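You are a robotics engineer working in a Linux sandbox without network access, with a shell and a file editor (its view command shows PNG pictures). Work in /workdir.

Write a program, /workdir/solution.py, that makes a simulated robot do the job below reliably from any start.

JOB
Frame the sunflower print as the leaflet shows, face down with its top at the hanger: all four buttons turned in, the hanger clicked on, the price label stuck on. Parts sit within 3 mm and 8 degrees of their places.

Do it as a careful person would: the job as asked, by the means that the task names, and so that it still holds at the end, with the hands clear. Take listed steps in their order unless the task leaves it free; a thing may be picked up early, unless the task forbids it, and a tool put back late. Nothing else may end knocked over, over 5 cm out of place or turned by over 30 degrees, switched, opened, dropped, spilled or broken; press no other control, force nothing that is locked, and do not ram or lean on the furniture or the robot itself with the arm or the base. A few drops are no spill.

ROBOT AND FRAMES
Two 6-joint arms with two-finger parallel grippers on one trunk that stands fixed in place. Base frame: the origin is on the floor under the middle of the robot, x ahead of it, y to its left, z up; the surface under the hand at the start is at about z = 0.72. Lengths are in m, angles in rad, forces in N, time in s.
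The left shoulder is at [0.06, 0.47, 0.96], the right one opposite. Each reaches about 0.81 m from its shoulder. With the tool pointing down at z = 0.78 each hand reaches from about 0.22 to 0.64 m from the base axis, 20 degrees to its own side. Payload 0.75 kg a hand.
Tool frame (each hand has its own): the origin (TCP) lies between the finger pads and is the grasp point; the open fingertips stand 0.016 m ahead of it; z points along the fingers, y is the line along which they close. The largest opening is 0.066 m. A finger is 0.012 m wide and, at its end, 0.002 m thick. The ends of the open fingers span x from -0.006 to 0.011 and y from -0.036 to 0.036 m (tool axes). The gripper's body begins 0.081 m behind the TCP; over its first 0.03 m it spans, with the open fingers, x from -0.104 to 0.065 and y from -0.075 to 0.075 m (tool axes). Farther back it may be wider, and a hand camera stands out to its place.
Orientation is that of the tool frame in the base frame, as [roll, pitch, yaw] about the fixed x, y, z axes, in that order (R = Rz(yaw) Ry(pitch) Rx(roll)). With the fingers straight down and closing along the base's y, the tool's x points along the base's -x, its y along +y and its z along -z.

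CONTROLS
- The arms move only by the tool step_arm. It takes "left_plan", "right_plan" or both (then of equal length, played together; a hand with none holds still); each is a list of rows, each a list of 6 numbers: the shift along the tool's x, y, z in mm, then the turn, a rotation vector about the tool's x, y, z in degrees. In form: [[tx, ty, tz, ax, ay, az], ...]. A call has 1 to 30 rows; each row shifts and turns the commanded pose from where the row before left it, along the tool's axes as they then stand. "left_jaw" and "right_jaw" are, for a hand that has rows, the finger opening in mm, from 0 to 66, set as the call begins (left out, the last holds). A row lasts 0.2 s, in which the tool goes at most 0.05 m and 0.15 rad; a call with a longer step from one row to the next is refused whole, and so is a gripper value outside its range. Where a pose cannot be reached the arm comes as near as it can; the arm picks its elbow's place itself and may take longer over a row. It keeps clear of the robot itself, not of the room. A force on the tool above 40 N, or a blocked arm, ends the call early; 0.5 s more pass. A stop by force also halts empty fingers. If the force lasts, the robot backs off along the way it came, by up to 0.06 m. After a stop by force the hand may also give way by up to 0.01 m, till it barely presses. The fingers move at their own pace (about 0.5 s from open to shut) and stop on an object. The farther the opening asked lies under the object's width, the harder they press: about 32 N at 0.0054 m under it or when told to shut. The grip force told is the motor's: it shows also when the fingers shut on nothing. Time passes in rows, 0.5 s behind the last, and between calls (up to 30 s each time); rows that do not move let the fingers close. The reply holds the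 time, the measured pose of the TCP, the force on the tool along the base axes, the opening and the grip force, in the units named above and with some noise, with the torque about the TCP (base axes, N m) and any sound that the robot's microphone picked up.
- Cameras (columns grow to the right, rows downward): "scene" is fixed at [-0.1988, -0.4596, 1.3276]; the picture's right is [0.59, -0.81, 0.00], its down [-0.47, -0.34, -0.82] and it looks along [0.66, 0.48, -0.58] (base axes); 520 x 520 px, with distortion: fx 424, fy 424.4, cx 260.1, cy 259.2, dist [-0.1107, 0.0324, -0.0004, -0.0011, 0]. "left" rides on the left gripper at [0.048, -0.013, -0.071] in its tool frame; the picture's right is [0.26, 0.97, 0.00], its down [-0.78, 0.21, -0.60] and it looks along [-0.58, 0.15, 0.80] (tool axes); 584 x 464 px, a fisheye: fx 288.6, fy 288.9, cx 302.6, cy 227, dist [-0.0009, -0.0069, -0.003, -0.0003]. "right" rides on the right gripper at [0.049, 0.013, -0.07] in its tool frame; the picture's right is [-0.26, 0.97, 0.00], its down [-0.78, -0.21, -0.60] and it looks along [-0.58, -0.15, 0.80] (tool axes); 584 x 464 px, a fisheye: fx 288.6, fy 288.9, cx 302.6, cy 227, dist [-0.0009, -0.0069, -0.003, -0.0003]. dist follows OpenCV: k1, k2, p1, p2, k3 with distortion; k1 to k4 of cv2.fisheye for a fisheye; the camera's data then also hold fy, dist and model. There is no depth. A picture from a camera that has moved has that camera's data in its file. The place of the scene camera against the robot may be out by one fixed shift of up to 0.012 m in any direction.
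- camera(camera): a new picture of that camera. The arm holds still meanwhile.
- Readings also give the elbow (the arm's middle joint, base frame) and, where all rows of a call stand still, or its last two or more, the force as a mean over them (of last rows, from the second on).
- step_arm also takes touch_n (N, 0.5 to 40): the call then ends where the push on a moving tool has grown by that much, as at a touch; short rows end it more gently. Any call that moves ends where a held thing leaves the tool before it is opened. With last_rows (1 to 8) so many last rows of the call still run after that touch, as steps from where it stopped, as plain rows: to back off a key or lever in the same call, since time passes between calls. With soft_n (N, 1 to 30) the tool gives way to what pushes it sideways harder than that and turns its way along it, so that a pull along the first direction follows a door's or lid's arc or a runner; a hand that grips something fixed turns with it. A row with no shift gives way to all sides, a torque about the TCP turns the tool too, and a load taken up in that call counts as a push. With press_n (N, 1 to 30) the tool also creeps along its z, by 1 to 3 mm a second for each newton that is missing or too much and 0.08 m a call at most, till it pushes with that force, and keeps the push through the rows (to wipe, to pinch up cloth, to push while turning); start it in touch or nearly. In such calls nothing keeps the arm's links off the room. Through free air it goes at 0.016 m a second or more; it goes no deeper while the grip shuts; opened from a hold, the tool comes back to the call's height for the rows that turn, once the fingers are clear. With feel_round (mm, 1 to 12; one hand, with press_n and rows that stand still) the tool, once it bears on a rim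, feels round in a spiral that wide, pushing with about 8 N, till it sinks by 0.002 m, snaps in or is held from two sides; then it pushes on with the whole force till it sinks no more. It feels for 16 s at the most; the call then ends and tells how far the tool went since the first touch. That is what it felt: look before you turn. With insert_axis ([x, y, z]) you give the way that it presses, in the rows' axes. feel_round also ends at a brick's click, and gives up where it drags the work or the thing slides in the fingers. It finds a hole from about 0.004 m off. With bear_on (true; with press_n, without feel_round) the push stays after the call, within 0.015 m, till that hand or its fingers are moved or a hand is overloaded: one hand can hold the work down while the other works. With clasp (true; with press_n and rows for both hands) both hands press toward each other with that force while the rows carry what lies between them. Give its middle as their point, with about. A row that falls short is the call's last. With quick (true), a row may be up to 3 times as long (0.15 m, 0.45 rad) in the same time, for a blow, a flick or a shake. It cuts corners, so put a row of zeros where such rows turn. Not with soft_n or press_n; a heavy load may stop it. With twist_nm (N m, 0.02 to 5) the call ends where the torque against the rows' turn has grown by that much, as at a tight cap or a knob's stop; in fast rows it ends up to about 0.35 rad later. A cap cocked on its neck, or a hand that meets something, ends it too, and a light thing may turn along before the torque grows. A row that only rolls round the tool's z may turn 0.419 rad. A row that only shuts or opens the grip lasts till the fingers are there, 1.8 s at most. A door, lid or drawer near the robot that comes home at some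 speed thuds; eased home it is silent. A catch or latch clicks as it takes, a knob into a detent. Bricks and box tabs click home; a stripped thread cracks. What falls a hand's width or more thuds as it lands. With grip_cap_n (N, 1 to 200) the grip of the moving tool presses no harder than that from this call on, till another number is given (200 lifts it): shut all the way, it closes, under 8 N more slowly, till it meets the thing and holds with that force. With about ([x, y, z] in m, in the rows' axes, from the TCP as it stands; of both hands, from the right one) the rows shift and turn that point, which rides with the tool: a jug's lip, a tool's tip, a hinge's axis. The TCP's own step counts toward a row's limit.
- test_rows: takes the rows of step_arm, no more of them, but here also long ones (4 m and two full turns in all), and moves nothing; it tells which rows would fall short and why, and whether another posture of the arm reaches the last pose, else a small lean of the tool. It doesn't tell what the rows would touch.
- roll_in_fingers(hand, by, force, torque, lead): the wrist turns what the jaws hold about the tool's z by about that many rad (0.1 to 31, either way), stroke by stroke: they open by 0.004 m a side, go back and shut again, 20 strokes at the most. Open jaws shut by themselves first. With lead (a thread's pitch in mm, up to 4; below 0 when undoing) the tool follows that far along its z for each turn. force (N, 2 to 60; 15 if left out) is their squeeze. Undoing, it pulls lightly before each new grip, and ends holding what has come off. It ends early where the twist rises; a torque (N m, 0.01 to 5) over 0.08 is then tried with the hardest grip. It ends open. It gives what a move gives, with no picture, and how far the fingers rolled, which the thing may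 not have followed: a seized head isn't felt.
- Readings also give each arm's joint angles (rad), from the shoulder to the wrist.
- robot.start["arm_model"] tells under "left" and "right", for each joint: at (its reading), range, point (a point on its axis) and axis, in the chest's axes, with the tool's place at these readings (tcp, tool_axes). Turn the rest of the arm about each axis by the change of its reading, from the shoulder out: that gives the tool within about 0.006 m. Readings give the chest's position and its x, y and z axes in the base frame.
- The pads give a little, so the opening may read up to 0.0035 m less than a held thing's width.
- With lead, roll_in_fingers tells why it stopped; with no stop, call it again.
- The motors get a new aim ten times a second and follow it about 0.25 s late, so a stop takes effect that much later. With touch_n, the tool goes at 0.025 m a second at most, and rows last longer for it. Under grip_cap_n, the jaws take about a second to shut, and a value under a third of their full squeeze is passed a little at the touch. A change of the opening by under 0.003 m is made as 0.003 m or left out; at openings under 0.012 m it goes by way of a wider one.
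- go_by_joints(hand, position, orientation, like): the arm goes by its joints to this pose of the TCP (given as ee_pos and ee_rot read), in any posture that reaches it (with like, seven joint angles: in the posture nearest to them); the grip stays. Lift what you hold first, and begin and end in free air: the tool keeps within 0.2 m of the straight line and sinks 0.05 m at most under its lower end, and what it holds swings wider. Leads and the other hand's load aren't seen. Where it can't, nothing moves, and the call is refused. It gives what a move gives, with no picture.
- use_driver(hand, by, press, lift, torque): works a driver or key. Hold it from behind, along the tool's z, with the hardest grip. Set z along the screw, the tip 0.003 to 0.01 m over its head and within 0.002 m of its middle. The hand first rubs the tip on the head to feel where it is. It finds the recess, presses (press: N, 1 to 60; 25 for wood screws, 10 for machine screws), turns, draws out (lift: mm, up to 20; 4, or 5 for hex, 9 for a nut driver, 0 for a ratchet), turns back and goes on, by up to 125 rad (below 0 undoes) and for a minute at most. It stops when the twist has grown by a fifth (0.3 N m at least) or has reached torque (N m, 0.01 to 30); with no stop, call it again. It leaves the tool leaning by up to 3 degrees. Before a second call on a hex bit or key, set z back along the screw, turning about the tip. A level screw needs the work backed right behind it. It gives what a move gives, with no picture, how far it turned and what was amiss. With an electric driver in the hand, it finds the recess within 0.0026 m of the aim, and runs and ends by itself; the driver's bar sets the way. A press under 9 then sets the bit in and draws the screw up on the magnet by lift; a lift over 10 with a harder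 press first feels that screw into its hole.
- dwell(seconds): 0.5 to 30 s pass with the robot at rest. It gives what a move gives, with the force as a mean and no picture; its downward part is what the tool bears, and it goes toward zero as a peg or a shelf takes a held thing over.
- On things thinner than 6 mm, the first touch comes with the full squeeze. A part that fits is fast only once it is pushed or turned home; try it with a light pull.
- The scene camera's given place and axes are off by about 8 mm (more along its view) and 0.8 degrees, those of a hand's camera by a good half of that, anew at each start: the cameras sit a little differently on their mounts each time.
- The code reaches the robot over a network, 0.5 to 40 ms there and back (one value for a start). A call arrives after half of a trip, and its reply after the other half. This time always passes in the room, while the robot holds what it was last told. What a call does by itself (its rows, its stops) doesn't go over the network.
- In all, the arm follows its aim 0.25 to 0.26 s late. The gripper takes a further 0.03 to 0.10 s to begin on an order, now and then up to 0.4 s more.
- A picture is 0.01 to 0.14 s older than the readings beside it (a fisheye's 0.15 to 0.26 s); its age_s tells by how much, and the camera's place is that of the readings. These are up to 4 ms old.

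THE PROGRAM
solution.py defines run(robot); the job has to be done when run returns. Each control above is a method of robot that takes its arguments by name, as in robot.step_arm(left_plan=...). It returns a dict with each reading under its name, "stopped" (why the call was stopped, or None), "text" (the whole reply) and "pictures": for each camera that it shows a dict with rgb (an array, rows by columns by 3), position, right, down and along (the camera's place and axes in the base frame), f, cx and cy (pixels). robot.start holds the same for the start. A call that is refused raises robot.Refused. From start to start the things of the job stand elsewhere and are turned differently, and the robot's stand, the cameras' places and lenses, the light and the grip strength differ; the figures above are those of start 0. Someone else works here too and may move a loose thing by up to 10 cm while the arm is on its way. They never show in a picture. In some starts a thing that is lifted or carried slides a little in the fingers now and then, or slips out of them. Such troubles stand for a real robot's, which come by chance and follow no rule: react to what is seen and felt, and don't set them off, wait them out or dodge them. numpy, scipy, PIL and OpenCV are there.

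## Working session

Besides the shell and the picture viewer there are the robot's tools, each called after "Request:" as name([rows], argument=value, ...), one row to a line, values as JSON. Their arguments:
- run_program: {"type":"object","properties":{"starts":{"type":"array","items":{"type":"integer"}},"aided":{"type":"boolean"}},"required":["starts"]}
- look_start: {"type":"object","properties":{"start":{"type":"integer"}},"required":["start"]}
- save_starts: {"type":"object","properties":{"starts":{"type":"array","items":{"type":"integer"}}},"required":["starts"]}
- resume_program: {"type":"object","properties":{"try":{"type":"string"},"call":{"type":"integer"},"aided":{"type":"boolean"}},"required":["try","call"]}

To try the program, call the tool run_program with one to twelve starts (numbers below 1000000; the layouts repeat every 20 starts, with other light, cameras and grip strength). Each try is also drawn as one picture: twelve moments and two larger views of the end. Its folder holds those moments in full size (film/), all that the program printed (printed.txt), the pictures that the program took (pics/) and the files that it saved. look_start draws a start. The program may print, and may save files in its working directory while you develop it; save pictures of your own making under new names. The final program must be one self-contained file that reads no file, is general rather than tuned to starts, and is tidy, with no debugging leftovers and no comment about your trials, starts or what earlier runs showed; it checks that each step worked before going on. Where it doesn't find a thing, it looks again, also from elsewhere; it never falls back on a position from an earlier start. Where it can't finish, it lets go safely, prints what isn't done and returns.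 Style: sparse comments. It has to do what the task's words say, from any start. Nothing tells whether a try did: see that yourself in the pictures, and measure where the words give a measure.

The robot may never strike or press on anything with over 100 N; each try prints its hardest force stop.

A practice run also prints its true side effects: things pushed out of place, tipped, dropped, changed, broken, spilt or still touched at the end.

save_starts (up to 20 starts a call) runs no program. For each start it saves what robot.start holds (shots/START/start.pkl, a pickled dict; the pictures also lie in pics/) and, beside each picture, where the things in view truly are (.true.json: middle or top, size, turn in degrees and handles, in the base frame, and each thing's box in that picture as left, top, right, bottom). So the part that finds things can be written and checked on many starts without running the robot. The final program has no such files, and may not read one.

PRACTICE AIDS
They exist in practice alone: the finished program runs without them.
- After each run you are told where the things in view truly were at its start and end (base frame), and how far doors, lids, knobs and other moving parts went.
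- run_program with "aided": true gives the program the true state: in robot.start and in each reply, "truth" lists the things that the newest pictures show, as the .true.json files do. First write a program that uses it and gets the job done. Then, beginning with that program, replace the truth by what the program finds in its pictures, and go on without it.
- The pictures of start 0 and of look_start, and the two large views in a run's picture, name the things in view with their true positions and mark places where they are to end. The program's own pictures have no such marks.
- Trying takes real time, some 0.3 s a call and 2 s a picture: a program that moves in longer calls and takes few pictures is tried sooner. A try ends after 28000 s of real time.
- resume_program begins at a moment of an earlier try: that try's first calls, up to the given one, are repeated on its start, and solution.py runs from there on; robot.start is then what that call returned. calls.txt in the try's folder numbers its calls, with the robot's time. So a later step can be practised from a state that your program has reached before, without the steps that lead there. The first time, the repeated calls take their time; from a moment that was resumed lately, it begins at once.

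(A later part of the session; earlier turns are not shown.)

```bash
cd /workdir && cat src/c_vision.py src/d_things.py
```

```text
# ---------------------------------------------------------------- seeing

WOOD = np.array([225.0, 188.0, 120.0])
SIGHT = unit((-0.24, 0.0, 1.0))
FINGER_LINES = MM * np.array([[(8.9, 0.01, 16.2), (-1.1, -0.21, 15.75)], [(-0.77, -0.35, 17.7), (-23.0, 5.83, -43.3)],
                              [(16.64, 20.18, -26.3), (7.74, 1.19, 17.7)]])


def camera_pose(picture):
    u, _, v = np.linalg.svd(np.c_[picture['right'], picture['down'], picture['along']])
    return pose(u @ v, picture['position'])


def sample(image, uv):
    flat_uv = uv.reshape(-1, uv.shape[-2], 2).astype(np.float32)
    out = cv2.remap(image, flat_uv, None, cv2.INTER_LINEAR, borderMode=cv2.BORDER_REPLICATE)
    return out.reshape(uv.shape[:-1] + image.shape[2:])


def ramp(value, low, high):
    return np.clip((value - low) / (high - low), 0, 1)


def strung(a, b, step=3 * MM, trim=0.04):
    """Points along an edge, and its direction at each."""
    s = np.linspace(trim, 1 - trim, max(int(length(b - a) / step), 3))[:, None]
    return a + s * (b - a), np.tile(unit(b - a), (len(s), 1))


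def shadowed(P, eye, solids):
    """Which points are hidden from the eye by upright blocks."""
    low, high = (np.array([part[k, k, k] for part in solids]) for k in (0, 1))
    ray = np.where(np.abs(eye - P) < 1e-9, 1e-9, eye - P)[:, None]
    a, b = (low + 2e-4 - P[:, None]) / ray, (high - 2e-4 - P[:, None]) / ray
    enter, leave = np.minimum(a, b).max(2), np.maximum(a, b).min(2)
    return ((leave > np.maximum(enter, 0)) & (enter < 1)).any(1)


class View:
    """A picture from a hand's fisheye camera, with its colours set by those of the table."""

    def __init__(self, arm, picture):
        self.arm = arm
        self.focal = np.array([picture['f'], picture.get('fy', picture['f'])])
        self.centre = np.array([picture['cx'], picture['cy']])
        self.bend = np.r_[picture['dist'][3::-1], 1.0]
        self.raw = backward(arm.shoulder, camera_pose(picture) @ inv(arm.lens))
        self.gap = arm.gap
        self.rival = arm.other.solids()
        self.rgb = np.asarray(picture['rgb'], np.float32)
        self.place()
        smooth = cv2.GaussianBlur(self.rgb, (0, 0), 2) + 1
        r, g, b = np.moveaxis(np.log(smooth * arm.gain / WOOD), -1, 0)
        slack = 1 if arm.balanced else 2.2
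        wood = self.free & (np.abs(r - g) < 0.08 * slack) & (np.abs(b - g) < 0.16 * slack) & (smooth[..., 1] > 90)
        if wood.sum() > 5000:
            arm.gain, arm.balanced = WOOD / np.median(smooth[wood], axis=0), True
        self.rgb *= arm.gain.astype(np.float32)

    def place(self):
        arm = self.arm
        q = self.raw + arm.offset
        self.pose = forward(arm.shoulder, q) @ arm.mount
        rows, columns = self.rgb.shape[:2]
        mask = np.zeros((rows, columns), np.uint8)
        cv2.circle(mask, (columns // 2, rows // 2), columns // 2, 1, -1)
        mask[:4] = mask[-4:] = mask[:, :4] = mask[:, -4:] = 0
        own = [apply(arm.at(q), part) for part in hand_solids(self.gap)[:6]]
        for part in own + self.rival:
            P = apply(inv(self.pose), skin(part, 0.01))
            P = P[P[:, 2] > 0.2 * length(P)]
            if len(P) > 3:
                cv2.fillConvexPoly(mask, cv2.convexHull(self.pixels(P).round().astype(np.int32)), 0)
        self.free = cv2.erode(mask, np.ones((5, 5), np.uint8)) > 0

    def colours(self):
        """Brightness relative to the table, and the logarithms of red and blue over green."""
        r, g, b = np.moveaxis(cv2.GaussianBlur(self.rgb, (0, 0), 1) + 4, -1, 0)
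        return g / WOOD[1], np.log(r / g), np.log(b / g)

    def pixels(self, P):
        side = np.hypot(P[..., 0], P[..., 1]) + 1e-12
        angle = np.arctan2(side, P[..., 2])
        radius = angle * np.polyval(self.bend, np.minimum(angle ** 2, 2.5))
        return P[..., :2] * (radius / side)[..., None] * self.focal + self.centre

    def project(self, P):
        return self.pixels(apply(inv(self.pose), P))

    def sees(self, uv):
        return sample(self.free.astype(np.float32), uv) > 0.99

    def crossings(self, image, P, D, sign, reach):
        """Find the edges near the camera-frame points P, running along D, that brighten to the side given by sign."""
        uv = self.pixels(P)
        along = unit(self.pixels(P + D * MM) - uv)
        across = along[:, ::-1] * (1, -1)
        s = np.arange(-reach - 1.5, reach + 1.6, 0.5)
        line = uv[:, None] + s[:, None] * across[:, None]
        profile = sum(sample(image, line + k * along[:, None]) for k in (-1.2, 0, 1.2)) / 3
        rise = (profile[:, 4:] - profile[:, :-4]) * sign[:, None]
        peak = (rise[:, 1:-1] >= rise[:, :-2]) & (rise[:, 1:-1] > rise[:, 2:])
        worth = peak * np.sqrt(np.maximum(rise[:, 1:-1], 0)) * (1 - 0.4 * (s[3:-3] / reach) ** 2)
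        row, k = np.arange(len(uv)), worth.argmax(1)
        a, b, c = rise[row, k], rise[row, k + 1], rise[row, k + 2]
        at = s[k + 3] + 0.25 * np.clip((a - c) / np.minimum(a - 2 * b + c, -1e-6), -1, 1)
        return uv, across, at, b * (worth[row, k] > 0)

    def equations(self, image, T, P, D, sign, reach, faint):
        """Normal equations for a step of the camera-frame pose T toward the edges seen, and the share that fits."""
        C = apply(T, P)
        uv, across, at, rise = self.crossings(image, C, D @ T[:3, :3].T, sign, reach)
        slope = np.stack([((self.pixels(C + 1e-5 * e) - uv) * across).sum(1) for e in T[:3, :3].T], 1) / 1e-5
        J = np.c_[slope, np.cross(P, slope)]
        weight = ramp(rise, faint, 4 * faint) / (1 + (at / max(reach / 4, 0.5)) ** 2)
        return J.T @ (J * weight[:, None]), J.T @ (at * weight), (rise > faint) & (np.abs(at) < 1)

    def clues(self, thing, reach, blockers=()):
        T = inv(self.pose) @ thing.pose
        eye = inv(T)[:3, 3]
        P, D, sign = thing.edges(eye)
        if not len(P):
            return np.zeros((6, 6)), np.zeros(6), np.zeros(0, bool)
        keep = ~shadowed(P, eye, thing.solids) & self.sees(self.pixels(apply(T, P)))
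        for other in blockers:
            if other is not thing:
                B = inv(other.pose) @ thing.pose
                keep &= ~shadowed(apply(B, P), apply(B, eye), other.solids)
        if keep.sum() < 6:
            return np.zeros((6, 6)), np.zeros(6), np.zeros(0, bool)
        image = self.rgb @ np.float32(thing.shade(eye))
        return self.equations(image, T, P[keep], D[keep], sign[keep], reach, thing.faint)


def fit(thing, views, spread, reaches=(6, 4, 3, 2, 2), blockers=()):
    """Move the thing's pose onto its edges in the views. Returns the share of them that are seen where they belong."""
    start, prior = thing.pose, np.diag(np.asarray(spread, float) ** -2)
    for reach in np.repeat(reaches, 2):
        A, b, hits = zip(*(view.clues(thing, reach, blockers) for view in views))
        thing.firmness = sum(A) + prior
        thing.pose = nudge(thing.pose, np.linalg.solve(thing.firmness, sum(b) - prior @ change(start, thing.pose)))
    hits = np.concatenate(hits)
    return hits.sum() / max(len(hits), thing.least)


def fit_together(things, spreads, own, other, reaches=(10, 6, 4, 3, 2, 1.5)):
    """Fit things in the views of both hands. The other hand's camera is placed by what it sees."""
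    n, origin = len(things), things[0].pose
    starts, eye, drift = [thing.pose for thing in things], other.pose, np.zeros(6)
    prior = np.diag(np.concatenate([*spreads, np.repeat([3 * MM, 0.01], 3)]) ** -2)
    for reach in np.repeat(reaches, 2):
        A, hits = prior.copy(), [[] for _ in things]
        b = -prior @ np.concatenate([change(T, thing.pose) for T, thing in zip(starts, things)] + [drift])
        for (k, thing), view in itertools.product(enumerate(things), (own, other)):
            J = np.eye(6, 6 * n + 6, 6 * k)
            J[:, -6:] = adjoint(inv(thing.pose) @ origin) * (view is other)
            firmness, pull, hit = view.clues(thing, reach, things)
            A, b = A + J.T @ firmness @ J, b + J.T @ pull
            hits[k].extend(hit)
        steps = np.linalg.solve(A, b).reshape(-1, 6)
        for thing, step in zip(things, steps):
            thing.pose = nudge(thing.pose, step)
        drift += steps[-1]
        other.pose = origin @ inv(nudge(origin, drift)) @ eye
    return [sum(hit) / max(len(hit), thing.least) for hit, thing in zip(hits, things)]


def search(thing, views, centre, radius, yaws, grid=3 * MM, seen=0.25):
    """Best place on the table for the thing's pattern of coloured marks, and how well it scores from 0 to 1."""
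    P, weight = thing.marks()
    border = int(length(P[:, :2]).max() / grid) + 2
    nx, ny = (2 * int(r / grid) + 1 for r in np.broadcast_to(radius, 2))
    xs, ys = (c + grid * (np.arange(n + 2 * border) - border - n // 2) for c, n in zip(centre, (nx, ny)))
    tints = [np.dstack([thing.tint(view.colours()) * view.free, view.free]).astype(np.float32) for view in views]
    layers = {}
    for z in set(P[:, 2]):
        plane = np.stack(np.broadcast_arrays(xs[:, None], ys, TABLE + z), -1)
        layers[z] = sum(sample(tint, view.project(plane)) for tint, view in zip(tints, views))
    best = (-1.0, None)
    for yaw in yaws:
        cells = np.rint(apply(turn(Z * yaw), P)[:, :2] / grid).astype(int) + border
        sums = np.zeros((2, nx, ny, 2), np.float32)
        for (i, j), z, w in zip(cells, P[:, 2], weight):
            sums[int(w < 0)] += abs(w) * layers[z][i:i + nx, j:j + ny]
        enough = seen * len(views) * np.array([weight[weight > 0].sum(), -weight[weight < 0].sum()])
        share = sums[..., 0] / np.maximum(sums[..., 1], enough[:, None, None])
        score = cv2.GaussianBlur(share[0] - share[1], (3, 3), 0)
        i, j = np.unravel_index(score.argmax(), score.shape)
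        if score[i, j] > best[0]:
            best = (score[i, j], flat(xs[i + border], ys[j + border], yaw))
    return best


def finger_mount(arm, views):
    """Where the camera sits relative to the fingers, from their outline in the mean of several pictures."""
    view = views[-1]
    image = 16 * np.sqrt(np.mean([v.rgb.mean(2) for v in views], axis=0))
    lines = [strung(*((line + Y * view.gap / 2) * (1, s, 1)), step=1.5 * MM) + (-s,)
             for s in (1, -1) for line in FINGER_LINES]
    P, D = (np.concatenate([line[k] for line in lines]) for k in (0, 1))
    sign = np.concatenate([[line[2]] * len(line[0]) for line in lines])
    start = inv(shift(-2 * MM, 0, 2 * MM) @ arm.lens)
    steps = MM * np.array(list(itertools.product(np.arange(-10.5, 11, 1.5), range(-11, 12), np.arange(-10.5, 11, 1.5))))
    C = apply(start, P[::3] + steps[:, None])
    uv = view.pixels(C)
    across = unit(view.pixels(C + D[::3] @ start[:3, :3].T * MM) - uv)[..., ::-1] * (1, -1) * sign[::3, None]
    smooth = cv2.GaussianBlur(image, (0, 0), 1.5)
    contrast = np.sqrt(np.maximum(sample(smooth, uv + 2.5 * across) - sample(smooth, uv - 2.5 * across), 0))
    T = start @ shift(*steps[contrast.mean(1).argmax()])
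    prior = np.diag(np.repeat([5 * MM, 0.1 * DEG], 3) ** -2)
    for reach in (6, 6, 4, 3, 2, 2):
        A, b, hits = view.equations(image, T, P, D, sign, reach, 6)
        T = nudge(T, np.linalg.solve(A + prior, b - prior @ change(start, T)))
    return inv(T), hits.mean()


def calibrate(arms, sightings, places):
    """Joint offsets, camera mounts and the frame's places that best explain the sightings of the frame."""
    spread = np.r_[[0.02] * 6, [5 * MM] * 3, [5 * MM] * 3]
    spread = np.r_[spread, spread, np.tile([0.1, 0.1, 0.3], len(places))]
    slack = np.diag(np.repeat([0.4 * MM, 1.5 * MM], 3) ** 2)
    roots = [np.linalg.cholesky(np.linalg.inv(slack + np.linalg.inv(firmness))).T for *_, firmness in sightings]

    def unpack(x):
        return ({arm: (x[12 * k:12 * k + 6], nudge(arm.lens, x[12 * k + 6:12 * k + 12])) for k, arm in enumerate(arms)},
                [T @ flat(*step, z=0) for T, step in zip(places, x[24:].reshape(-1, 3))])

    def errors(x):
        model, frames = unpack(x)
        out = [root @ change(seen, inv(forward(arm.shoulder, raw + model[arm][0]) @ model[arm][1]) @ frames[k])
               for root, (arm, raw, k, seen, _) in zip(roots, sightings)]
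        for arm in arms:
            if arm.outline is not None:
                out.append(change(np.eye(4), model[arm][1] @ inv(arm.outline)) / np.repeat([1 * MM, 6 * MM], 3))
        return np.array(out)

    x = np.zeros(len(spread))
    for k in range(6):
        e = errors(x)
        J = np.stack([(errors(x + 1e-6 * d) - e) / 1e-6 for d in np.eye(len(x))], -1)
        weight = 1 / np.sqrt(1 + (length(e)[:, None] / 5) ** 2 * (k > 1))
        J, e = (J * weight[..., None]).reshape(-1, len(x)), (e * weight).ravel()
        x -= np.linalg.solve(J.T @ J + np.diag(spread ** -2), J.T @ e + x * spread ** -2)
    model, frames = unpack(x)
    for arm in arms:
        arm.offset, arm.mount = model[arm]
        if arm.outline is not None:
            arm.fingers = arm.mount @ inv(arm.outline)
    return frames, length(errors(x))


# ---------------------------------------------------------------- the things

def corners(width, height, z, y=0.0):
    return MM * np.array([(sx * width / 2, y + sy * height / 2, z) for sx, sy in ((-1, -1), (1, -1), (1, 1), (-1, 1))])


def outline(points, step=3 * MM):
    """Points and directions round a polygon, which runs anticlockwise when seen from above."""
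    P, D = zip(*(strung(a, b, step) for a, b in zip(points, np.roll(points, -1, axis=0))))
    return np.concatenate(P), np.concatenate(D)


def ring(outer, inner, z0, z1):
    (W, H), (w, h) = np.array(outer) / 2, np.array(inner) / 2
    return [block(-W, -w, -H, H, z0, z1), block(w, W, -H, H, z0, z1),
            block(-W, W, -H, -h, z0, z1), block(-W, W, h, H, z0, z1)]


def pattern(inside, around):
    inside, around = np.concatenate(inside), np.concatenate(around)
    return np.r_[inside, around].round(4), np.r_[np.ones(len(inside)), -np.ones(len(around))]


class Thing:
    """Something on the table: its pose, the blocks it is made of, and how it shows in a picture."""
    contrast, faint, least = (-1 / 3,) * 3, 8, 40

    def __init__(self, name, solids, T=None):
        self.name, self.solids, self.bulk = name, solids, solids
        self.pose, self.known = T, T is not None

    @property
    def centre(self):
        return self.pose[:3, 3]

    def stand(self, T):
        self.pose, self.known = T, True

    def shade(self, eye):
        """Weights of red, green and blue that make it brighter than what is around it."""
        return self.contrast


class Frame(Thing):
    OUTER, REBATE, WINDOW, TOP, LIP = (150.9, 201.0), (103.3, 153.15), (92.0, 141.9), 16.0, 5.7
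    least = 300
    PLATE = corners(48.3, 14.25, 16.2, -91.6)

    def __init__(self):
        Thing.__init__(self, 'frame', ring(self.OUTER, self.REBATE, 0, self.TOP)
                       + ring(self.OUTER, self.WINDOW, 0, self.LIP))
        self.bulk = [block(-76, 76, -101, 101, 0, 28)]
        self.filled = []

    @property
    def floor(self):
        """Height of what lies in the rebate."""
        return self.LIP * MM + sum(sheet.thickness for sheet in self.filled)

    def edges(self, eye):
        rims = [(corners(*self.OUTER, self.TOP), 0.2, -1, 0, 1), (corners(*self.OUTER, 0), 0, 1, -2, 0),
                (self.PLATE, 0, -1, 0, -1)]
        rims.append((corners(*self.REBATE, self.TOP), 0.0, -1, -0.2 - 0.1 * len(self.filled), 1))
        if not self.filled:
            rims += [(corners(*self.WINDOW, self.LIP), 0.0, -1, -0.7, 1), (corners(*self.WINDOW, 0), 0, -1, 0, -1)]
        found = []
        for points, above, outer_sign, below, inner_sign in rims:
            P, D = outline(points)
            outward = (unit(eye - P) * np.cross(D, Z)).sum(1)
            sign = outer_sign * (outward > above) + inner_sign * (outward <= below)
            found.append(np.c_[P, D, sign][sign != 0])
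        found = np.concatenate(found)
        return found[:, :3], found[:, 3:6], found[:, 6]

    def tint(self, colours):
        bright, red, blue = colours
        return ramp(bright, 0.68, 0.55) * ramp(blue - red, -0.3, -0.15)

    def marks(self):
        rail = outline(corners(127, 177, self.TOP), 0.008)[0]
        plate = (np.abs(rail[:, 0]) < 0.024) & (rail[:, 1] < 0)
        return pattern([rail[~plate]], [rail[plate], rail[plate], outline(corners(180, 230, self.TOP), 0.016)[0],
                                        outline(corners(66, 116, self.TOP), 0.01)[0]])


class Sheet(Thing):
    """Glass, mat, print or backing: x across, y toward the top, z out of the face."""
    SIZE = (102.0, 152.0)
    UPRIGHT = shift(z=82 * MM) @ turn(X * np.pi / 2)

    def __init__(self, name, thickness, contrast, tint, window=None):
        half = thickness / 2
        Thing.__init__(self, name, ring(self.SIZE, window, -half, half) if window else [block(-51, 51, -76, 76, -half, half)])
        self.thickness, self.contrast, self.tint, self.window = thickness * MM, contrast, tint, window
        self.holder = Thing(name + ' holder', [block(-62, 62, -34, 34, 0, 22)])
        self.least, self.faint = 180 if window else 100, 5

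    def stand(self, T):
        self.pose, self.holder.pose = T @ self.UPRIGHT, T
        self.known = self.holder.known = True

    def edges(self, eye):
        P, D = outline(corners(*self.SIZE, 0))
        if self.window:
            inner = outline(corners(*self.window, 0)[::-1])
            P, D = np.r_[P, inner[0]], np.r_[D, inner[1]]
        beside = ((eye - P) * np.cross(D, Z)).sum(1) > 0
        up, clear = np.sign(eye[2]), np.abs(unit(eye - P)[:, 2]) > 0.3
        P = P + np.outer(np.where(beside, -up, up) * self.thickness / 2, Z)
        return P[clear], D[clear], np.full(clear.sum(), up)

    def marks(self):
        def standing(xs, zs):
            return MM * np.array([(x, 0, z) for x in xs for z in zs])
        heights = (45, 70, 95, 120, 150)
        inside = [standing((-43, 43), heights), standing((-22, 0, 22), (150,))]
        around = [standing((-60, 60), heights), standing((-40, -13, 13, 40), (168,))]
        (around if self.window else inside).append(standing((-22, 22), (45, 70, 95, 120)))
        return pattern(inside, around)


class Print(Sheet):
    """Its face shows a picture within a white border."""

    def shade(self, eye):
        return (-1, 1, 0) if eye[2] > 0 else self.contrast

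    def edges(self, eye):
        if eye[2] < 0:
            return Sheet.edges(self, eye)
        P, D = outline(corners(94, 144, 1))
        clear = unit(eye - P)[:, 2] > 0.3
        return P[clear], D[clear], np.ones(clear.sum())


def glass_tint(colours):
    bright, red, blue = colours
    return ramp(red + 0.4 * blue, -0.07, -0.12) * ramp(blue, -0.08, -0.16) * ramp(blue, -0.75, -0.6) * ramp(bright, 0.4, 0.5)


def mat_tint(colours):
    bright, red, blue = colours
    return ramp(bright, 0.55, 0.68) * ramp(abs(red + 0.02), 0.14, 0.08) * ramp(abs(blue + 0.05), 0.16, 0.1)


def print_tint(colours):
    bright, red, blue = colours
    return ramp(bright, 0.2, 0.4) * np.maximum(ramp(red, -0.15, -0.25) * ramp(blue, -0.15, -0.05), ramp(blue, -0.8, -1.0))


def backing_tint(colours):
    bright, red, blue = colours
    return ramp(bright, 0.72, 0.6) * ramp(red, 0.22, 0.29) * ramp(blue, -0.75, -0.6)


class Feeder(Thing):
    """The label's feeder; the label lies on it, with its lower end past the front."""
    HEIGHT = 75.0

    def __init__(self):
        Thing.__init__(self, 'label feeder', [block(-60, 60, -59, 59, 0, self.HEIGHT)])

    def tint(self, colours):
        bright, red, blue = colours
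        return ramp(bright, 0.6, 0.8) * ramp(blue, -0.22, -0.14)

    def marks(self):
        return pattern([outline(corners(40, 65, self.HEIGHT, -45), 0.008)[0]],
                       [outline(corners(62, 87, self.HEIGHT, -45), 0.008)[0]])


class Leaflet(Thing):
    def __init__(self):
        Thing.__init__(self, 'leaflet', [block(-210, 210, -97 + 0.5 * z, 97, 0, z + 34) for z in range(0, 265, 33)])

    def tint(self, colours):
        bright, red, blue = colours
        return ramp(bright, 0.6, 0.75) * ramp(abs(red - 0.04), 0.1, 0.06) * ramp(abs(blue + 0.13), 0.14, 0.08)

    def marks(self):
        def face(xs, zs):
            return MM * np.array([(x, 0.5 * z - 97, z) for x in xs for z in zs])
        across = np.linspace(-200, 200, 15)
        return pattern([face(across, (8, 60, 120)), face((-200, 200), (30, 90, 150))],
                       [face(across, (0,)) - 0.012 * Y, face((-224, 224), (8, 30, 60, 90, 120, 150))])


def brass(colours):
    bright, red, blue = colours
    return ramp(blue + 0.5 * red, -0.5, -0.72) * ramp(red, 0.0, 0.1)


class Hanger(Thing):
    """x along its plate, z from the pegs toward the bridge."""
    ON_SIDE = shift(z=5 * MM) @ turn(X * np.pi / 2)
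    ON_BACK = shift(z=11 * MM) @ turn(X * np.pi)
    contrast, faint, least = (0.45, 0, -1), 5, 40

    def __init__(self):
        Thing.__init__(self, 'picture hanger', [block(-20, 20, -5, 5, 0, 1.5), block(-11, 11, -5, 5, 9.5, 11),
                                                block(-11, -9, -5, 5, 0, 11), block(9, 11, -5, 5, 0, 11)])
        self.bulk, self.tint = [block(-20, 20, -5, 5, -6, 11)], brass

    def edges(self, eye):
        found = []
        for part, axis, i, j in itertools.product(self.solids, range(3), (0, 1), (0, 1)):
            a, b = np.moveaxis(part, axis, 2)[i, j]
            faces = np.delete([Z, X, Y], axis, 0) * [[2 * i - 1], [2 * j - 1]]
            if np.prod(faces @ (eye - a)) < 0 and length(b - a) > 3 * MM:
                P, D = strung(a, b, MM, 0.1)
                left = unit(np.cross(eye - P, D))
                sign = -np.sign(left @ faces.sum(0))
                beside = P - 0.6 * MM * left * sign[:, None]
                clear = ~shadowed(beside + 0.05 * unit(P - eye), eye, self.solids)
                found.append(np.c_[P, D, sign][clear])
        found = np.concatenate(found)
        return found[:, :3], found[:, 3:6], found[:, 6]

    def marks(self):
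        plate = [(x, -0.7, z) for x in (-18, -14, -5, 5, 14, 18) for z in (4, 7)]
        bridge = [(x, y, z) for x, y in ((-10, -6), (-9, -10), (0, -10), (9, -10), (10, -6)) for z in (4, 7)]
        beside = MM * np.array([(x, y, 5) for x in (-19, 19) for y in (-9, -12)])
        return pattern([MM * np.array(plate + bridge)], [outline(corners(60, 40, 5, -4), 0.008)[0], beside])
```

```bash
cd /workdir && cat src/e_job.py src/f_sheets.py
```

```text
# ---------------------------------------------------------------- the job

MIDDLE = np.array([0.43, 0.0, TABLE])
FACING = np.arange(-150, -29, 6) * DEG
LOOSE = np.repeat([0.02, 0.1], 3)
SLIDING = np.array([0.02, 0.02, 0.3 * MM, 2 * MM, 2 * MM, 0.2])


class Job:
    def __init__(self, robot):
        self.frame = Frame()
        self.unseen = Thing('unseen part of the table', [block(150, 900, -600, 600, 0, 165),
                                                        block(620, 900, -330, 350, 0, 275)], flat(0, 0, 0))
        self.sheets = [Sheet('glass pane', 2, (-1, 1, 0), glass_tint),
                       Sheet('window mat', 2, (-0.3, 0, 1), mat_tint, (68, 114)),
                       Print('sunflower print', 2, (-0.5, 0, 1), print_tint),
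                       Sheet('backing board', 3, (0.6, -1, 0), backing_tint)]
        self.hanger, self.feeder, self.leaflet = Hanger(), Feeder(), Leaflet()
        self.things = [self.frame, self.unseen, self.hanger, self.feeder, self.leaflet, *self.sheets]
        self.things += [sheet.holder for sheet in self.sheets]
        self.left, self.right = self.arms = [Arm(robot, side, self.things) for side in ('left', 'right')]
        self.left.other, self.right.other = self.right, self.left
        self.sightings, self.places = [], []

    def park(self, arm):
        arm.travel(arm.joints(facing(-Z, Y, (0.3, 0.38 * arm.sign, 0.99))))

    def sight_frame(self, view, radius, yaws):
        """Measure the frame from one view, for the calibration."""
        frame = self.frame
        score, guess = search(frame, [view], frame.centre, radius, yaws, 4 * MM)
        fits = []
        for half in (0, np.pi)[:1 + (np.ptp(yaws) > np.pi)]:
            frame.pose = guess @ turn(Z * half)
            fits.append((fit(frame, [view], LOOSE, (12, 8, 5, 3, 2, 1.5)), frame.pose, frame.firmness))
        share, frame.pose, frame.firmness = max(fits, key=lambda option: option[0])
        note('sight', view.arm.side, score, [round(f[0], 2) for f in fits], frame.centre)
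        if score < 0.5 or share < 0.65 or not view.sees(view.project(apply(frame.pose, frame.PLATE))).any():
            return False
        self.sightings.append((view.arm, view.raw, max(len(self.places) - 1, 0), inv(view.pose) @ frame.pose,
                               frame.firmness))
        return True

    def recalibrate(self):
        self.places, errors = calibrate(self.arms, self.sightings, self.places)
        self.frame.pose = self.places[-1]
        note('calibrated', errors.round(1))

    def survey(self):
        """Look at the frame from many sides with each hand, to learn the arms' errors."""
        frame, views = self.frame, []
        frame.pose = flat(*MIDDLE[:2], 0)
        for arm in self.arms:
            arm.sync()
        self.park(self.right)
        for arm in self.arms:
            own, good = [], 0
            for side, rise, roll in ((140, 65, 1), (95, 55, 2.4), (90, 75, 0), (175, 55, 0.8), (150, 75, -1),
                                     (120, 60, 1.5), (160, 60, 0), (110, 70, 0.5)):
                arm.travel(arm.vantage(frame.centre, side * DEG * arm.sign, rise * DEG, 0.28, -roll * arm.sign), OPEN)
                own.append(arm.look())
                yaws = yaw_of(frame.pose) + np.arange(-8, 9, 4) * DEG if good else np.arange(0, 360, 5) * DEG
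                before = frame.pose
                if self.sight_frame(own[-1], 0.06 if good else 0.18, yaws):
                    good += 1
                    self.places = self.places or [flat(*frame.centre[:2], yaw_of(frame.pose))]
                    self.recalibrate()
                else:
                    frame.pose = before
                if good == 5:
                    break
            if good < 3:
                raise Trouble('the frame was not found')
            arm.outline, share = finger_mount(arm, own)
            note('fingers', share, change(arm.lens, arm.outline) / MM)
            self.recalibrate()
            for x, y, side, rise in ((0.5, 0.32, 175, 50), (0.55, 0.3, 140, 55), (0.34, 0.25, 170, 80)):
                arm.travel(arm.vantage(np.array([x, y * arm.sign, 0.76]), side * DEG * arm.sign, rise * DEG, 0.3))
                own.append(arm.look())
            self.park(arm)
            views += own
        for view in views:
            view.place()
        frame.known = True
        return views

    def take_stock(self, views):
        for thing in (*self.sheets, self.feeder, self.leaflet):
            score, T = search(thing, views, (0.52, 0), (0.3, 0.5), FACING, 5 * MM)
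            note('stock', thing.name, score, T[:2, 3], yaw_of(T) / DEG)
            thing.stand(T)
        self.unseen.known = False

    def move_frame(self, goal):
        """Take the frame by a side rail and slide it to the goal."""
        frame, options = self.frame, []
        for arm, x, y, lean, half in itertools.product(self.arms, (-63.5, 63.5), (-48, 48), (0, -20, 20), (1, -1)):
            hold = facing(heading(np.pi / 2, (lean - 90) * DEG), X * half, MM * np.array([x, y, 7.5])) @ shift(*-TIP)
            poses = [shift(z=h) @ T @ hold for T, h in ((frame.pose, 0.06), (frame.pose, 0), (goal, 0), (goal, 0.06))]
            options.append((arm.ease(poses, [frame], 0.045, margin=0.004) - abs(lean) / 200, arm, poses))
        ease, arm, (above, hold, there, away) = max(options, key=lambda option: option[0])
        note('move frame', arm.side, ease)
        arm.travel(arm.joints(above), 0.045)
        arm.line(shift(z=0.022) @ hold)
        note(arm.settle(shift(z=0.022) @ hold, within=MM) / MM)
        arm.line(hold, 0.006)
        note(arm.settle(hold, within=MM) / MM)
        arm.grip(0.015)
        note(arm.gap)
        arm.line(shift(z=2 * MM) @ there, free=False)
        note(change(arm.pose, there) / MM)
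        arm.grip(0.045)
        arm.line(away)
        frame.pose = goal

    def drag_frame(self, x, y):
        """Slide the filled frame with two fingertips on its middle."""
        frame, options = self.frame, []
        there = shift(x - frame.centre[0], y - frame.centre[1]) @ frame.pose
        for arm, half, lean in itertools.product(self.arms, (1, -1), (0, 15, 30)):
            touch = shift(y=-0.02, z=frame.floor) @ turn(X * lean * DEG) @ facing(-Z, X * half)
            touch = touch @ shift(*-lowest(touch))
            poses = [shift(z=h) @ T @ touch for T, h in ((frame.pose, 0.04), (frame.pose, 0), (there, 0), (there, 0.04))]
            options.append((arm.ease(poses, [frame], 0.04, margin=0) - lean / 200, arm, poses))
        ease, arm, (above, down, there_down, away) = max(options, key=lambda option: option[0])
        note('drag frame', arm.side, ease)
        arm.travel(arm.joints(above), 0.04)
        arm.line(down, 0.006, free=False)
        note(arm.force)
        arm.press(between([down, there_down], 0.004), 8)
        note(arm.force, change(there_down, arm.pose) / MM, ROBOT[0].prev['text'][:300])
        arm.line(away)
        frame.pose = there
        overlook(self, arm)
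        refit_frame(self, arm.look()); tr('picture frame')
        self.park(arm)


# ---------------------------------------------------------------- the four sheets

SLOPE, STEEP = 30 * DEG, 60 * DEG
BITE, CHUTE = 4 * MM, 38 * MM


def laying(frame, sheet, side=1, offset=(0, 0, 0), slope=SLOPE, roll=0.0):
    """The sheet's pose on the frame, raised about its far corner on that side from where it is to lie."""
    z = frame.floor
    corner = np.array([51 * MM * side, 76 * MM, z])
    return (shift(*offset) @ about(corner, Y * roll * side) @ about(corner, -X * slope)
            @ shift(z=z + sheet.thickness / 2) @ turn(X * np.pi))


def release(frame, grip, cant=30 * DEG):
    """Poses of the open hand in which a sheet's near edge slides down a corner of the lower finger and off its tip."""
    far = np.array([0, 76.3 * MM, frame.floor])
    tip = TIP + Y * CHUTE / 2 * np.sign(grip[1, 2])

    def hand(slope, pitch, roll):
        edge = far + 0.152 * heading(-np.pi / 2, slope)
        return shift(*edge) @ turn(X * (np.pi - pitch)) @ shift(0, -76 * MM, -CHUTE / 2) @ inv(grip) @ about(tip, Z * roll)

    slopes = np.array([5, 25]) * DEG
    least = np.interp((frame.TOP + 5) * MM, [apply(hand(slope, STEEP, cant), tip)[2] for slope in slopes], slopes)
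    way = [hand(*step) for step in np.linspace((SLOPE - CHUTE / 0.3, SLOPE, 0), (least, STEEP, cant), 14)]
    x, y, _ = apply(way[-1], tip)
    way.append(shift(-0.042 - x, -0.082 - y) @ way[-1])
    return [frame.pose @ T for T in way]


def find_sheet(job, sheet, arm):
    for rise, distance in ((40, 0.2), (50, 0.28), (60, 0.36)):
        front = sheet.pose[:3, 2]
        arm.travel(arm.vantage(apply(sheet.pose, outline(corners(*sheet.SIZE, 0), 0.03)[0]), np.arctan2(front[1], front[0]), rise * DEG, distance), OPEN)
        view = arm.look()
        before, fits = sheet.holder.pose, []
        for guess in (before, search(sheet, [view], sheet.centre, 0.12, FACING, 4 * MM, 0.7)[1]):
            sheet.stand(guess)
            share = fit(sheet, [view], [0.02, 0.004, 0.02, 0.02, 0.15, 0.02], (12, 8, 5, 3, 2), [sheet.holder])
            fits.append((share, sheet.pose))
        share, sheet.pose = max(fits, key=lambda option: option[0])
        note('find', sheet.name, [round(f[0], 2) for f in fits], sheet.centre, yaw_of(sheet.pose) / DEG); tr(sheet.name)
        keep(view, [sheet])
        if share > 0.7:
            sheet.holder.pose = flat(*apply(sheet.pose, -82 * MM * Y)[:2], yaw_of(sheet.pose))
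            return
        sheet.stand(before)
    raise Trouble('the %s was not found' % sheet.name)


def drawn_near(sheet, tip, drag=0.0):
    """The sheet's pose with its holder tipped and slid toward the robot."""
    return sheet.pose @ shift(z=drag * MM) @ about(MM * np.array([0, -82, 34]), X * tip * DEG)


def plan_grasp(job, sheet):
    """An arm and its way to the sheet's top edge. A sheet too far off is tipped into reach and stood up nearer,
    since it would jam in a tilted holder."""
    leans = [(tip, lean) for tip in range(0, 37, 3) for lean in range(0, 2 * tip + 1, 3)]
    options = []
    for arm, skew, half in itertools.product(job.arms, (0, 15, -15), (1, -1)):
        hold = shift(y=76 * MM - BITE) @ turn(Z * skew * DEG) @ facing(-Y, Z * half) @ shift(-TIP[0])

        def reached(poses):
            return all(leeway(arm.joints(T)) > 0.02 for T in poses)

        def tipping(tip, lean):
            arc = [drawn_near(sheet, tip * s) @ about(76 * MM * Y, X * lean * DEG * (1 - s)) @ hold
                   for s in np.linspace(0, 1, tip // 2 + 1)]
            return [arc[0] @ shift(z=-0.05)] + arc

        def lifting(tip, drag):
            return [drawn_near(sheet, min(tip, 3), drag) @ shift(y=h) @ hold for h in (0, 0.035)]

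        tip, lean = next((option for option in leans if reached(tipping(*option))), (None, None))
        drag = next((drag for drag in range(0, 150, 6) if tip is not None and reached(lifting(tip, drag))), None)
        if drag is None:
            continue
        slide = [drawn_near(sheet, *step) @ hold for step in np.linspace((tip, 0), (min(tip, 3), drag), 1 + drag // 5)]
        way = tipping(tip, lean), slide[1:], lifting(tip, drag)[1]
        lay = [job.frame.pose @ laying(job.frame, sheet, offset=Z * h) @ hold for h in (0.03, 0)]
        ease = min(arm.ease([*way[0][:2], slide[0], slide[-1], way[2]], [sheet], 0.04),
                   arm.ease(lay + release(job.frame, inv(hold))[::7], [job.frame, sheet], 0.02, margin=0))
        if ease > 0:
            options.append((tip + drag / 4 + abs(skew) / 2 - 10 * ease, arm, hold, way, drag, (skew, half, tip, lean, drag)))
    if not options:
        raise Trouble('the %s is out of reach' % sheet.name)
    best = min(options, key=lambda option: option[0])
    note('plan', best[1].side, best[5])
    return best[1:5]


def take_sheet(job, sheet):
    find_sheet(job, sheet, job.left if sheet.centre[1] > 0 else job.right)
    arm, hold, ((above, *arc), slide, lifted), drag = plan_grasp(job, sheet)
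    arm.travel(arm.joints(above), 0.04, 0.012)
    note('above', arm.settle(above, within=1.5 * MM) / MM)
    arm.line(arc[0])
    if len(arc) > 1:
        arm.through(arc[:1] * 2 + arc, 0.016)
    note('at', arm.settle(arc[-1], within=1.5 * MM, tries=4) / MM)
    arm.grip(0)
    note('gap', arm.gap / MM, change(arc[-1], arm.pose) / MM)
    if slide:
        arm.through(slide, free=False)
        keep(arm.look(), [sheet]); trh(sheet); tr(sheet.name)
    sheet.holder.pose, sheet.drawn = sheet.holder.pose @ shift(y=-drag * MM), drag * MM
    arm.line(lifted, 0.005, free=False)
    arm.load = (sheet, inv(hold))
    sheet.known = False
    keep(arm.look(), [sheet]); trh(sheet)
    return arm


def put_back(job, sheet, arm):
    """Slide the empty holder back to where it stood, with the fingertips on its top."""
    holder, options = sheet.holder, []
    for half, lean in itertools.product((1, -1), (20, 30, 40, 50)):
        touch = shift(y=0.016, z=0.022) @ turn(X * lean * DEG) @ facing(-Z, X * half)
        touch = touch @ shift(*-lowest(touch))
        poses = [holder.pose @ shift(y=y, z=z) @ touch for y, z in
                 ((0, 0.04), (0, 0.006), (0.004, -0.004), (sheet.drawn, -0.004), (sheet.drawn - 0.01, 0.04))]
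        options.append((arm.ease(poses, [holder], 0) - lean / 400, poses))
    above, start, down, there, away = max(options, key=lambda option: option[0])[1]
    arm.travel(arm.joints(above), 0)
    arm.line(start)
    arm.settle(start, within=1.5 * MM, tries=4)
    arm.through(between([start, down, there], 0.005), free=False)
    arm.line(away)
    holder.pose, sheet.drawn = holder.pose @ shift(y=sheet.drawn), 0.0
    keep(arm.look(), []); trh(sheet)


def watch(job, arm):
    """Measure the frame and the held sheet with both cameras."""
    frame, (sheet, grip) = job.frame, arm.load
    own, other = arm.look(), arm.other.look()
    sheet.pose = arm.pose @ grip
    shares = fit_together([frame, sheet], [np.repeat([5 * MM, 0.02], 3), [4 * MM, 4 * MM, 1.5 * MM, 0.02, 0.015, 0.05]],
                          own, other)
    arm.load = (sheet, inv(arm.pose) @ sheet.pose)
    note('watch', np.array(shares).round(2), (change(grip, arm.load[1]) / MM).round(1),
         'corners', (apply(inv(frame.pose) @ sheet.pose, corners(102, 152, sheet.thickness / 2 / MM)[:2]) / MM).round(1).tolist(),
         'frame', (frame.centre / MM).round(1), yaw_of(frame.pose) / DEG)
    keep(own, [frame, sheet])
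    keep(other, [frame, sheet])
    return min(shares)


def enter(job, arm, side):
    """Lower one far corner into the rebate, push it into the frame's corner, and bring the other one down."""
    frame, (sheet, _) = job.frame, arm.load
    depth = frame.TOP - frame.floor / MM
    sunk = 0.0 if frame.filled else 4.0
    roll = (depth - sunk + 4) / 102

    def hand(x, y, z, tilt=roll):
        return frame.pose @ laying(frame, sheet, side, MM * np.array([x * side, y, z]), roll=tilt) @ inv(arm.load[1])

    corner = MM * np.array([51 * side, -76, 0])
    for height, within in ((depth + 3, 1.2), (sunk + 0.5, 0.8)):
        goal = hand(-4, -6, height)
        arm.line(goal, 0.004)
        note('settle', arm.settle(goal, apply(arm.load[1], corner), within * MM) / MM)
        watch(job, arm)
    way = [hand(*step) for step in np.linspace((-4, -6, sunk, roll), (2, 2, sunk, roll), 6)[1:]]
    way += [hand(*step) for step in np.linspace((2, 2, sunk, roll), (4.5, 4, sunk, 0), 7)[1:]]
    way += [hand(*step) for step in np.linspace((4.5, 4, sunk, 0), (4, 6, 0, 0), 3)[1:]]
    arm.through(way, free=False)
    watch(job, arm)


def let_down(job, arm):
    frame, (sheet, grip) = job.frame, arm.load
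    *way, out = release(frame, grip)
    arm.load = None
    arm.grip(CHUTE)
    arm.through(way, free=False)
    arm.line(out, 0.003)
    arm.line(out @ shift(z=-0.06))


def overlook(job, arm, margin=0.02):
    frame = job.frame
    arm.travel(arm.vantage(apply(frame.pose, outline(corners(151, 150, 16, 25), 0.02)[0]),
                           yaw_of(frame.pose) + (90 + 70 * arm.sign) * DEG, 68 * DEG, 0.18, margin=margin), OPEN)


def inspect(job, sheet, arm, other):
    """How high the sheet's highest corner lies over its seat, from this arm's view and an earlier one."""
    frame = job.frame
    overlook(job, arm)
    own = arm.look()
    fit(frame, [own], np.repeat([0.01, 0.02], 3), (12, 8, 5))
    seat = laying(frame, sheet, slope=0)
    sheet.pose = frame.pose @ seat
    shares = fit_together([frame, sheet], [np.repeat([5 * MM, 0.02], 3), np.repeat([5 * MM, 0.04], 3)], own, other)
    miss = apply(inv(frame.pose) @ sheet.pose, corners(*sheet.SIZE, 0)) - apply(seat, corners(*sheet.SIZE, 0))
    note('inspect', np.round(shares, 2), 'xy', (miss.mean(0)[:2] / MM).round(1), 'z', (miss[:, 2] / MM).round(1), 'frame', (frame.centre / MM).round(1))
    keep(own, [frame, sheet]); keep(other, [frame, sheet]); tr(sheet.name, 'picture frame')
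    return miss[:, 2].max()


def coax(job, sheet, arm, depth):
    """Stroke a sheet that rests on a rail toward the rebate with both fingertips."""
    frame = job.frame
    lying = inv(frame.pose) @ sheet.pose @ turn(X * np.pi)
    miss = lying[:3, 3] * (1, 1, 0)
    way = unit(lying[:3, 2] * (0.102, 0.152, 0) - miss)
    axis = np.eye(3)[np.abs(way).argmax()] * np.sign(way)
    spot = -axis * (0.042, 0.066, 0) + Z * sheet.thickness / 2
    options = []
    for half, lean in itertools.product((1, -1), (0, 20, -20)):
        touch = lying @ shift(*spot) @ turn(np.cross(axis, Z) * lean * DEG) @ facing(-Z, np.cross(Z, axis) * half)
        touch = touch @ shift(*-lowest(touch))
        home = shift(*-miss) @ about(lying[:3, 3], -Z * yaw_of(lying)) @ touch
        poses = [frame.pose @ shift(*way * ahead + Z * up) @ T for T, ahead, up in
                 ((touch, -0.005, 0.04), (touch, -0.005, 0.004), (touch, 0.005, -depth / 2), (home, 0.014, -depth), (home, 0.014, 0.04))]
        options.append((arm.ease(poses, [frame], 0.05, margin=0) - abs(lean) / 200, poses))
    above, start, *stroke, away = max(options, key=lambda option: option[0])[1]
    arm.travel(arm.joints(above), 0.05)
    arm.line(start, 0.006)
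    note('coax', way, arm.settle(start, within=MM) / MM)
    arm.through(between([start] + stroke, 0.0025), free=False)
    note('stroked', apply(inv(frame.pose) @ arm.pose, TIP) / MM, apply(inv(frame.pose) @ stroke[-1], TIP) / MM)
    arm.line(away)


def lay_sheet(job, sheet):
    frame = job.frame
    arm = take_sheet(job, sheet); tr(sheet.name)
    arm.travel(arm.joints(frame.pose @ laying(frame, sheet, offset=Z * 0.035) @ inv(arm.load[1])))
    sheet.pose, sheet.known = arm.pose @ arm.load[1], True
    overlook(job, arm.other, 0.03)
    watch(job, arm)
    enter(job, arm, 1 if frame.centre[1] > 0 else -1)
    let_down(job, arm)
    sheet.known, sheet.contrast = False, (0.5, 0.5, -0.4)
    for depth in (4.5, 6, 7, 7):
        other = arm.other.look()
        job.park(arm.other)
        if inspect(job, sheet, arm, other) < 3 * MM:
            break
        coax(job, sheet, arm, depth * MM)
        job.park(arm)
        overlook(job, arm.other)
    frame.filled.append(sheet)
    if sheet.drawn > 0.02:
        put_back(job, sheet, arm)
```

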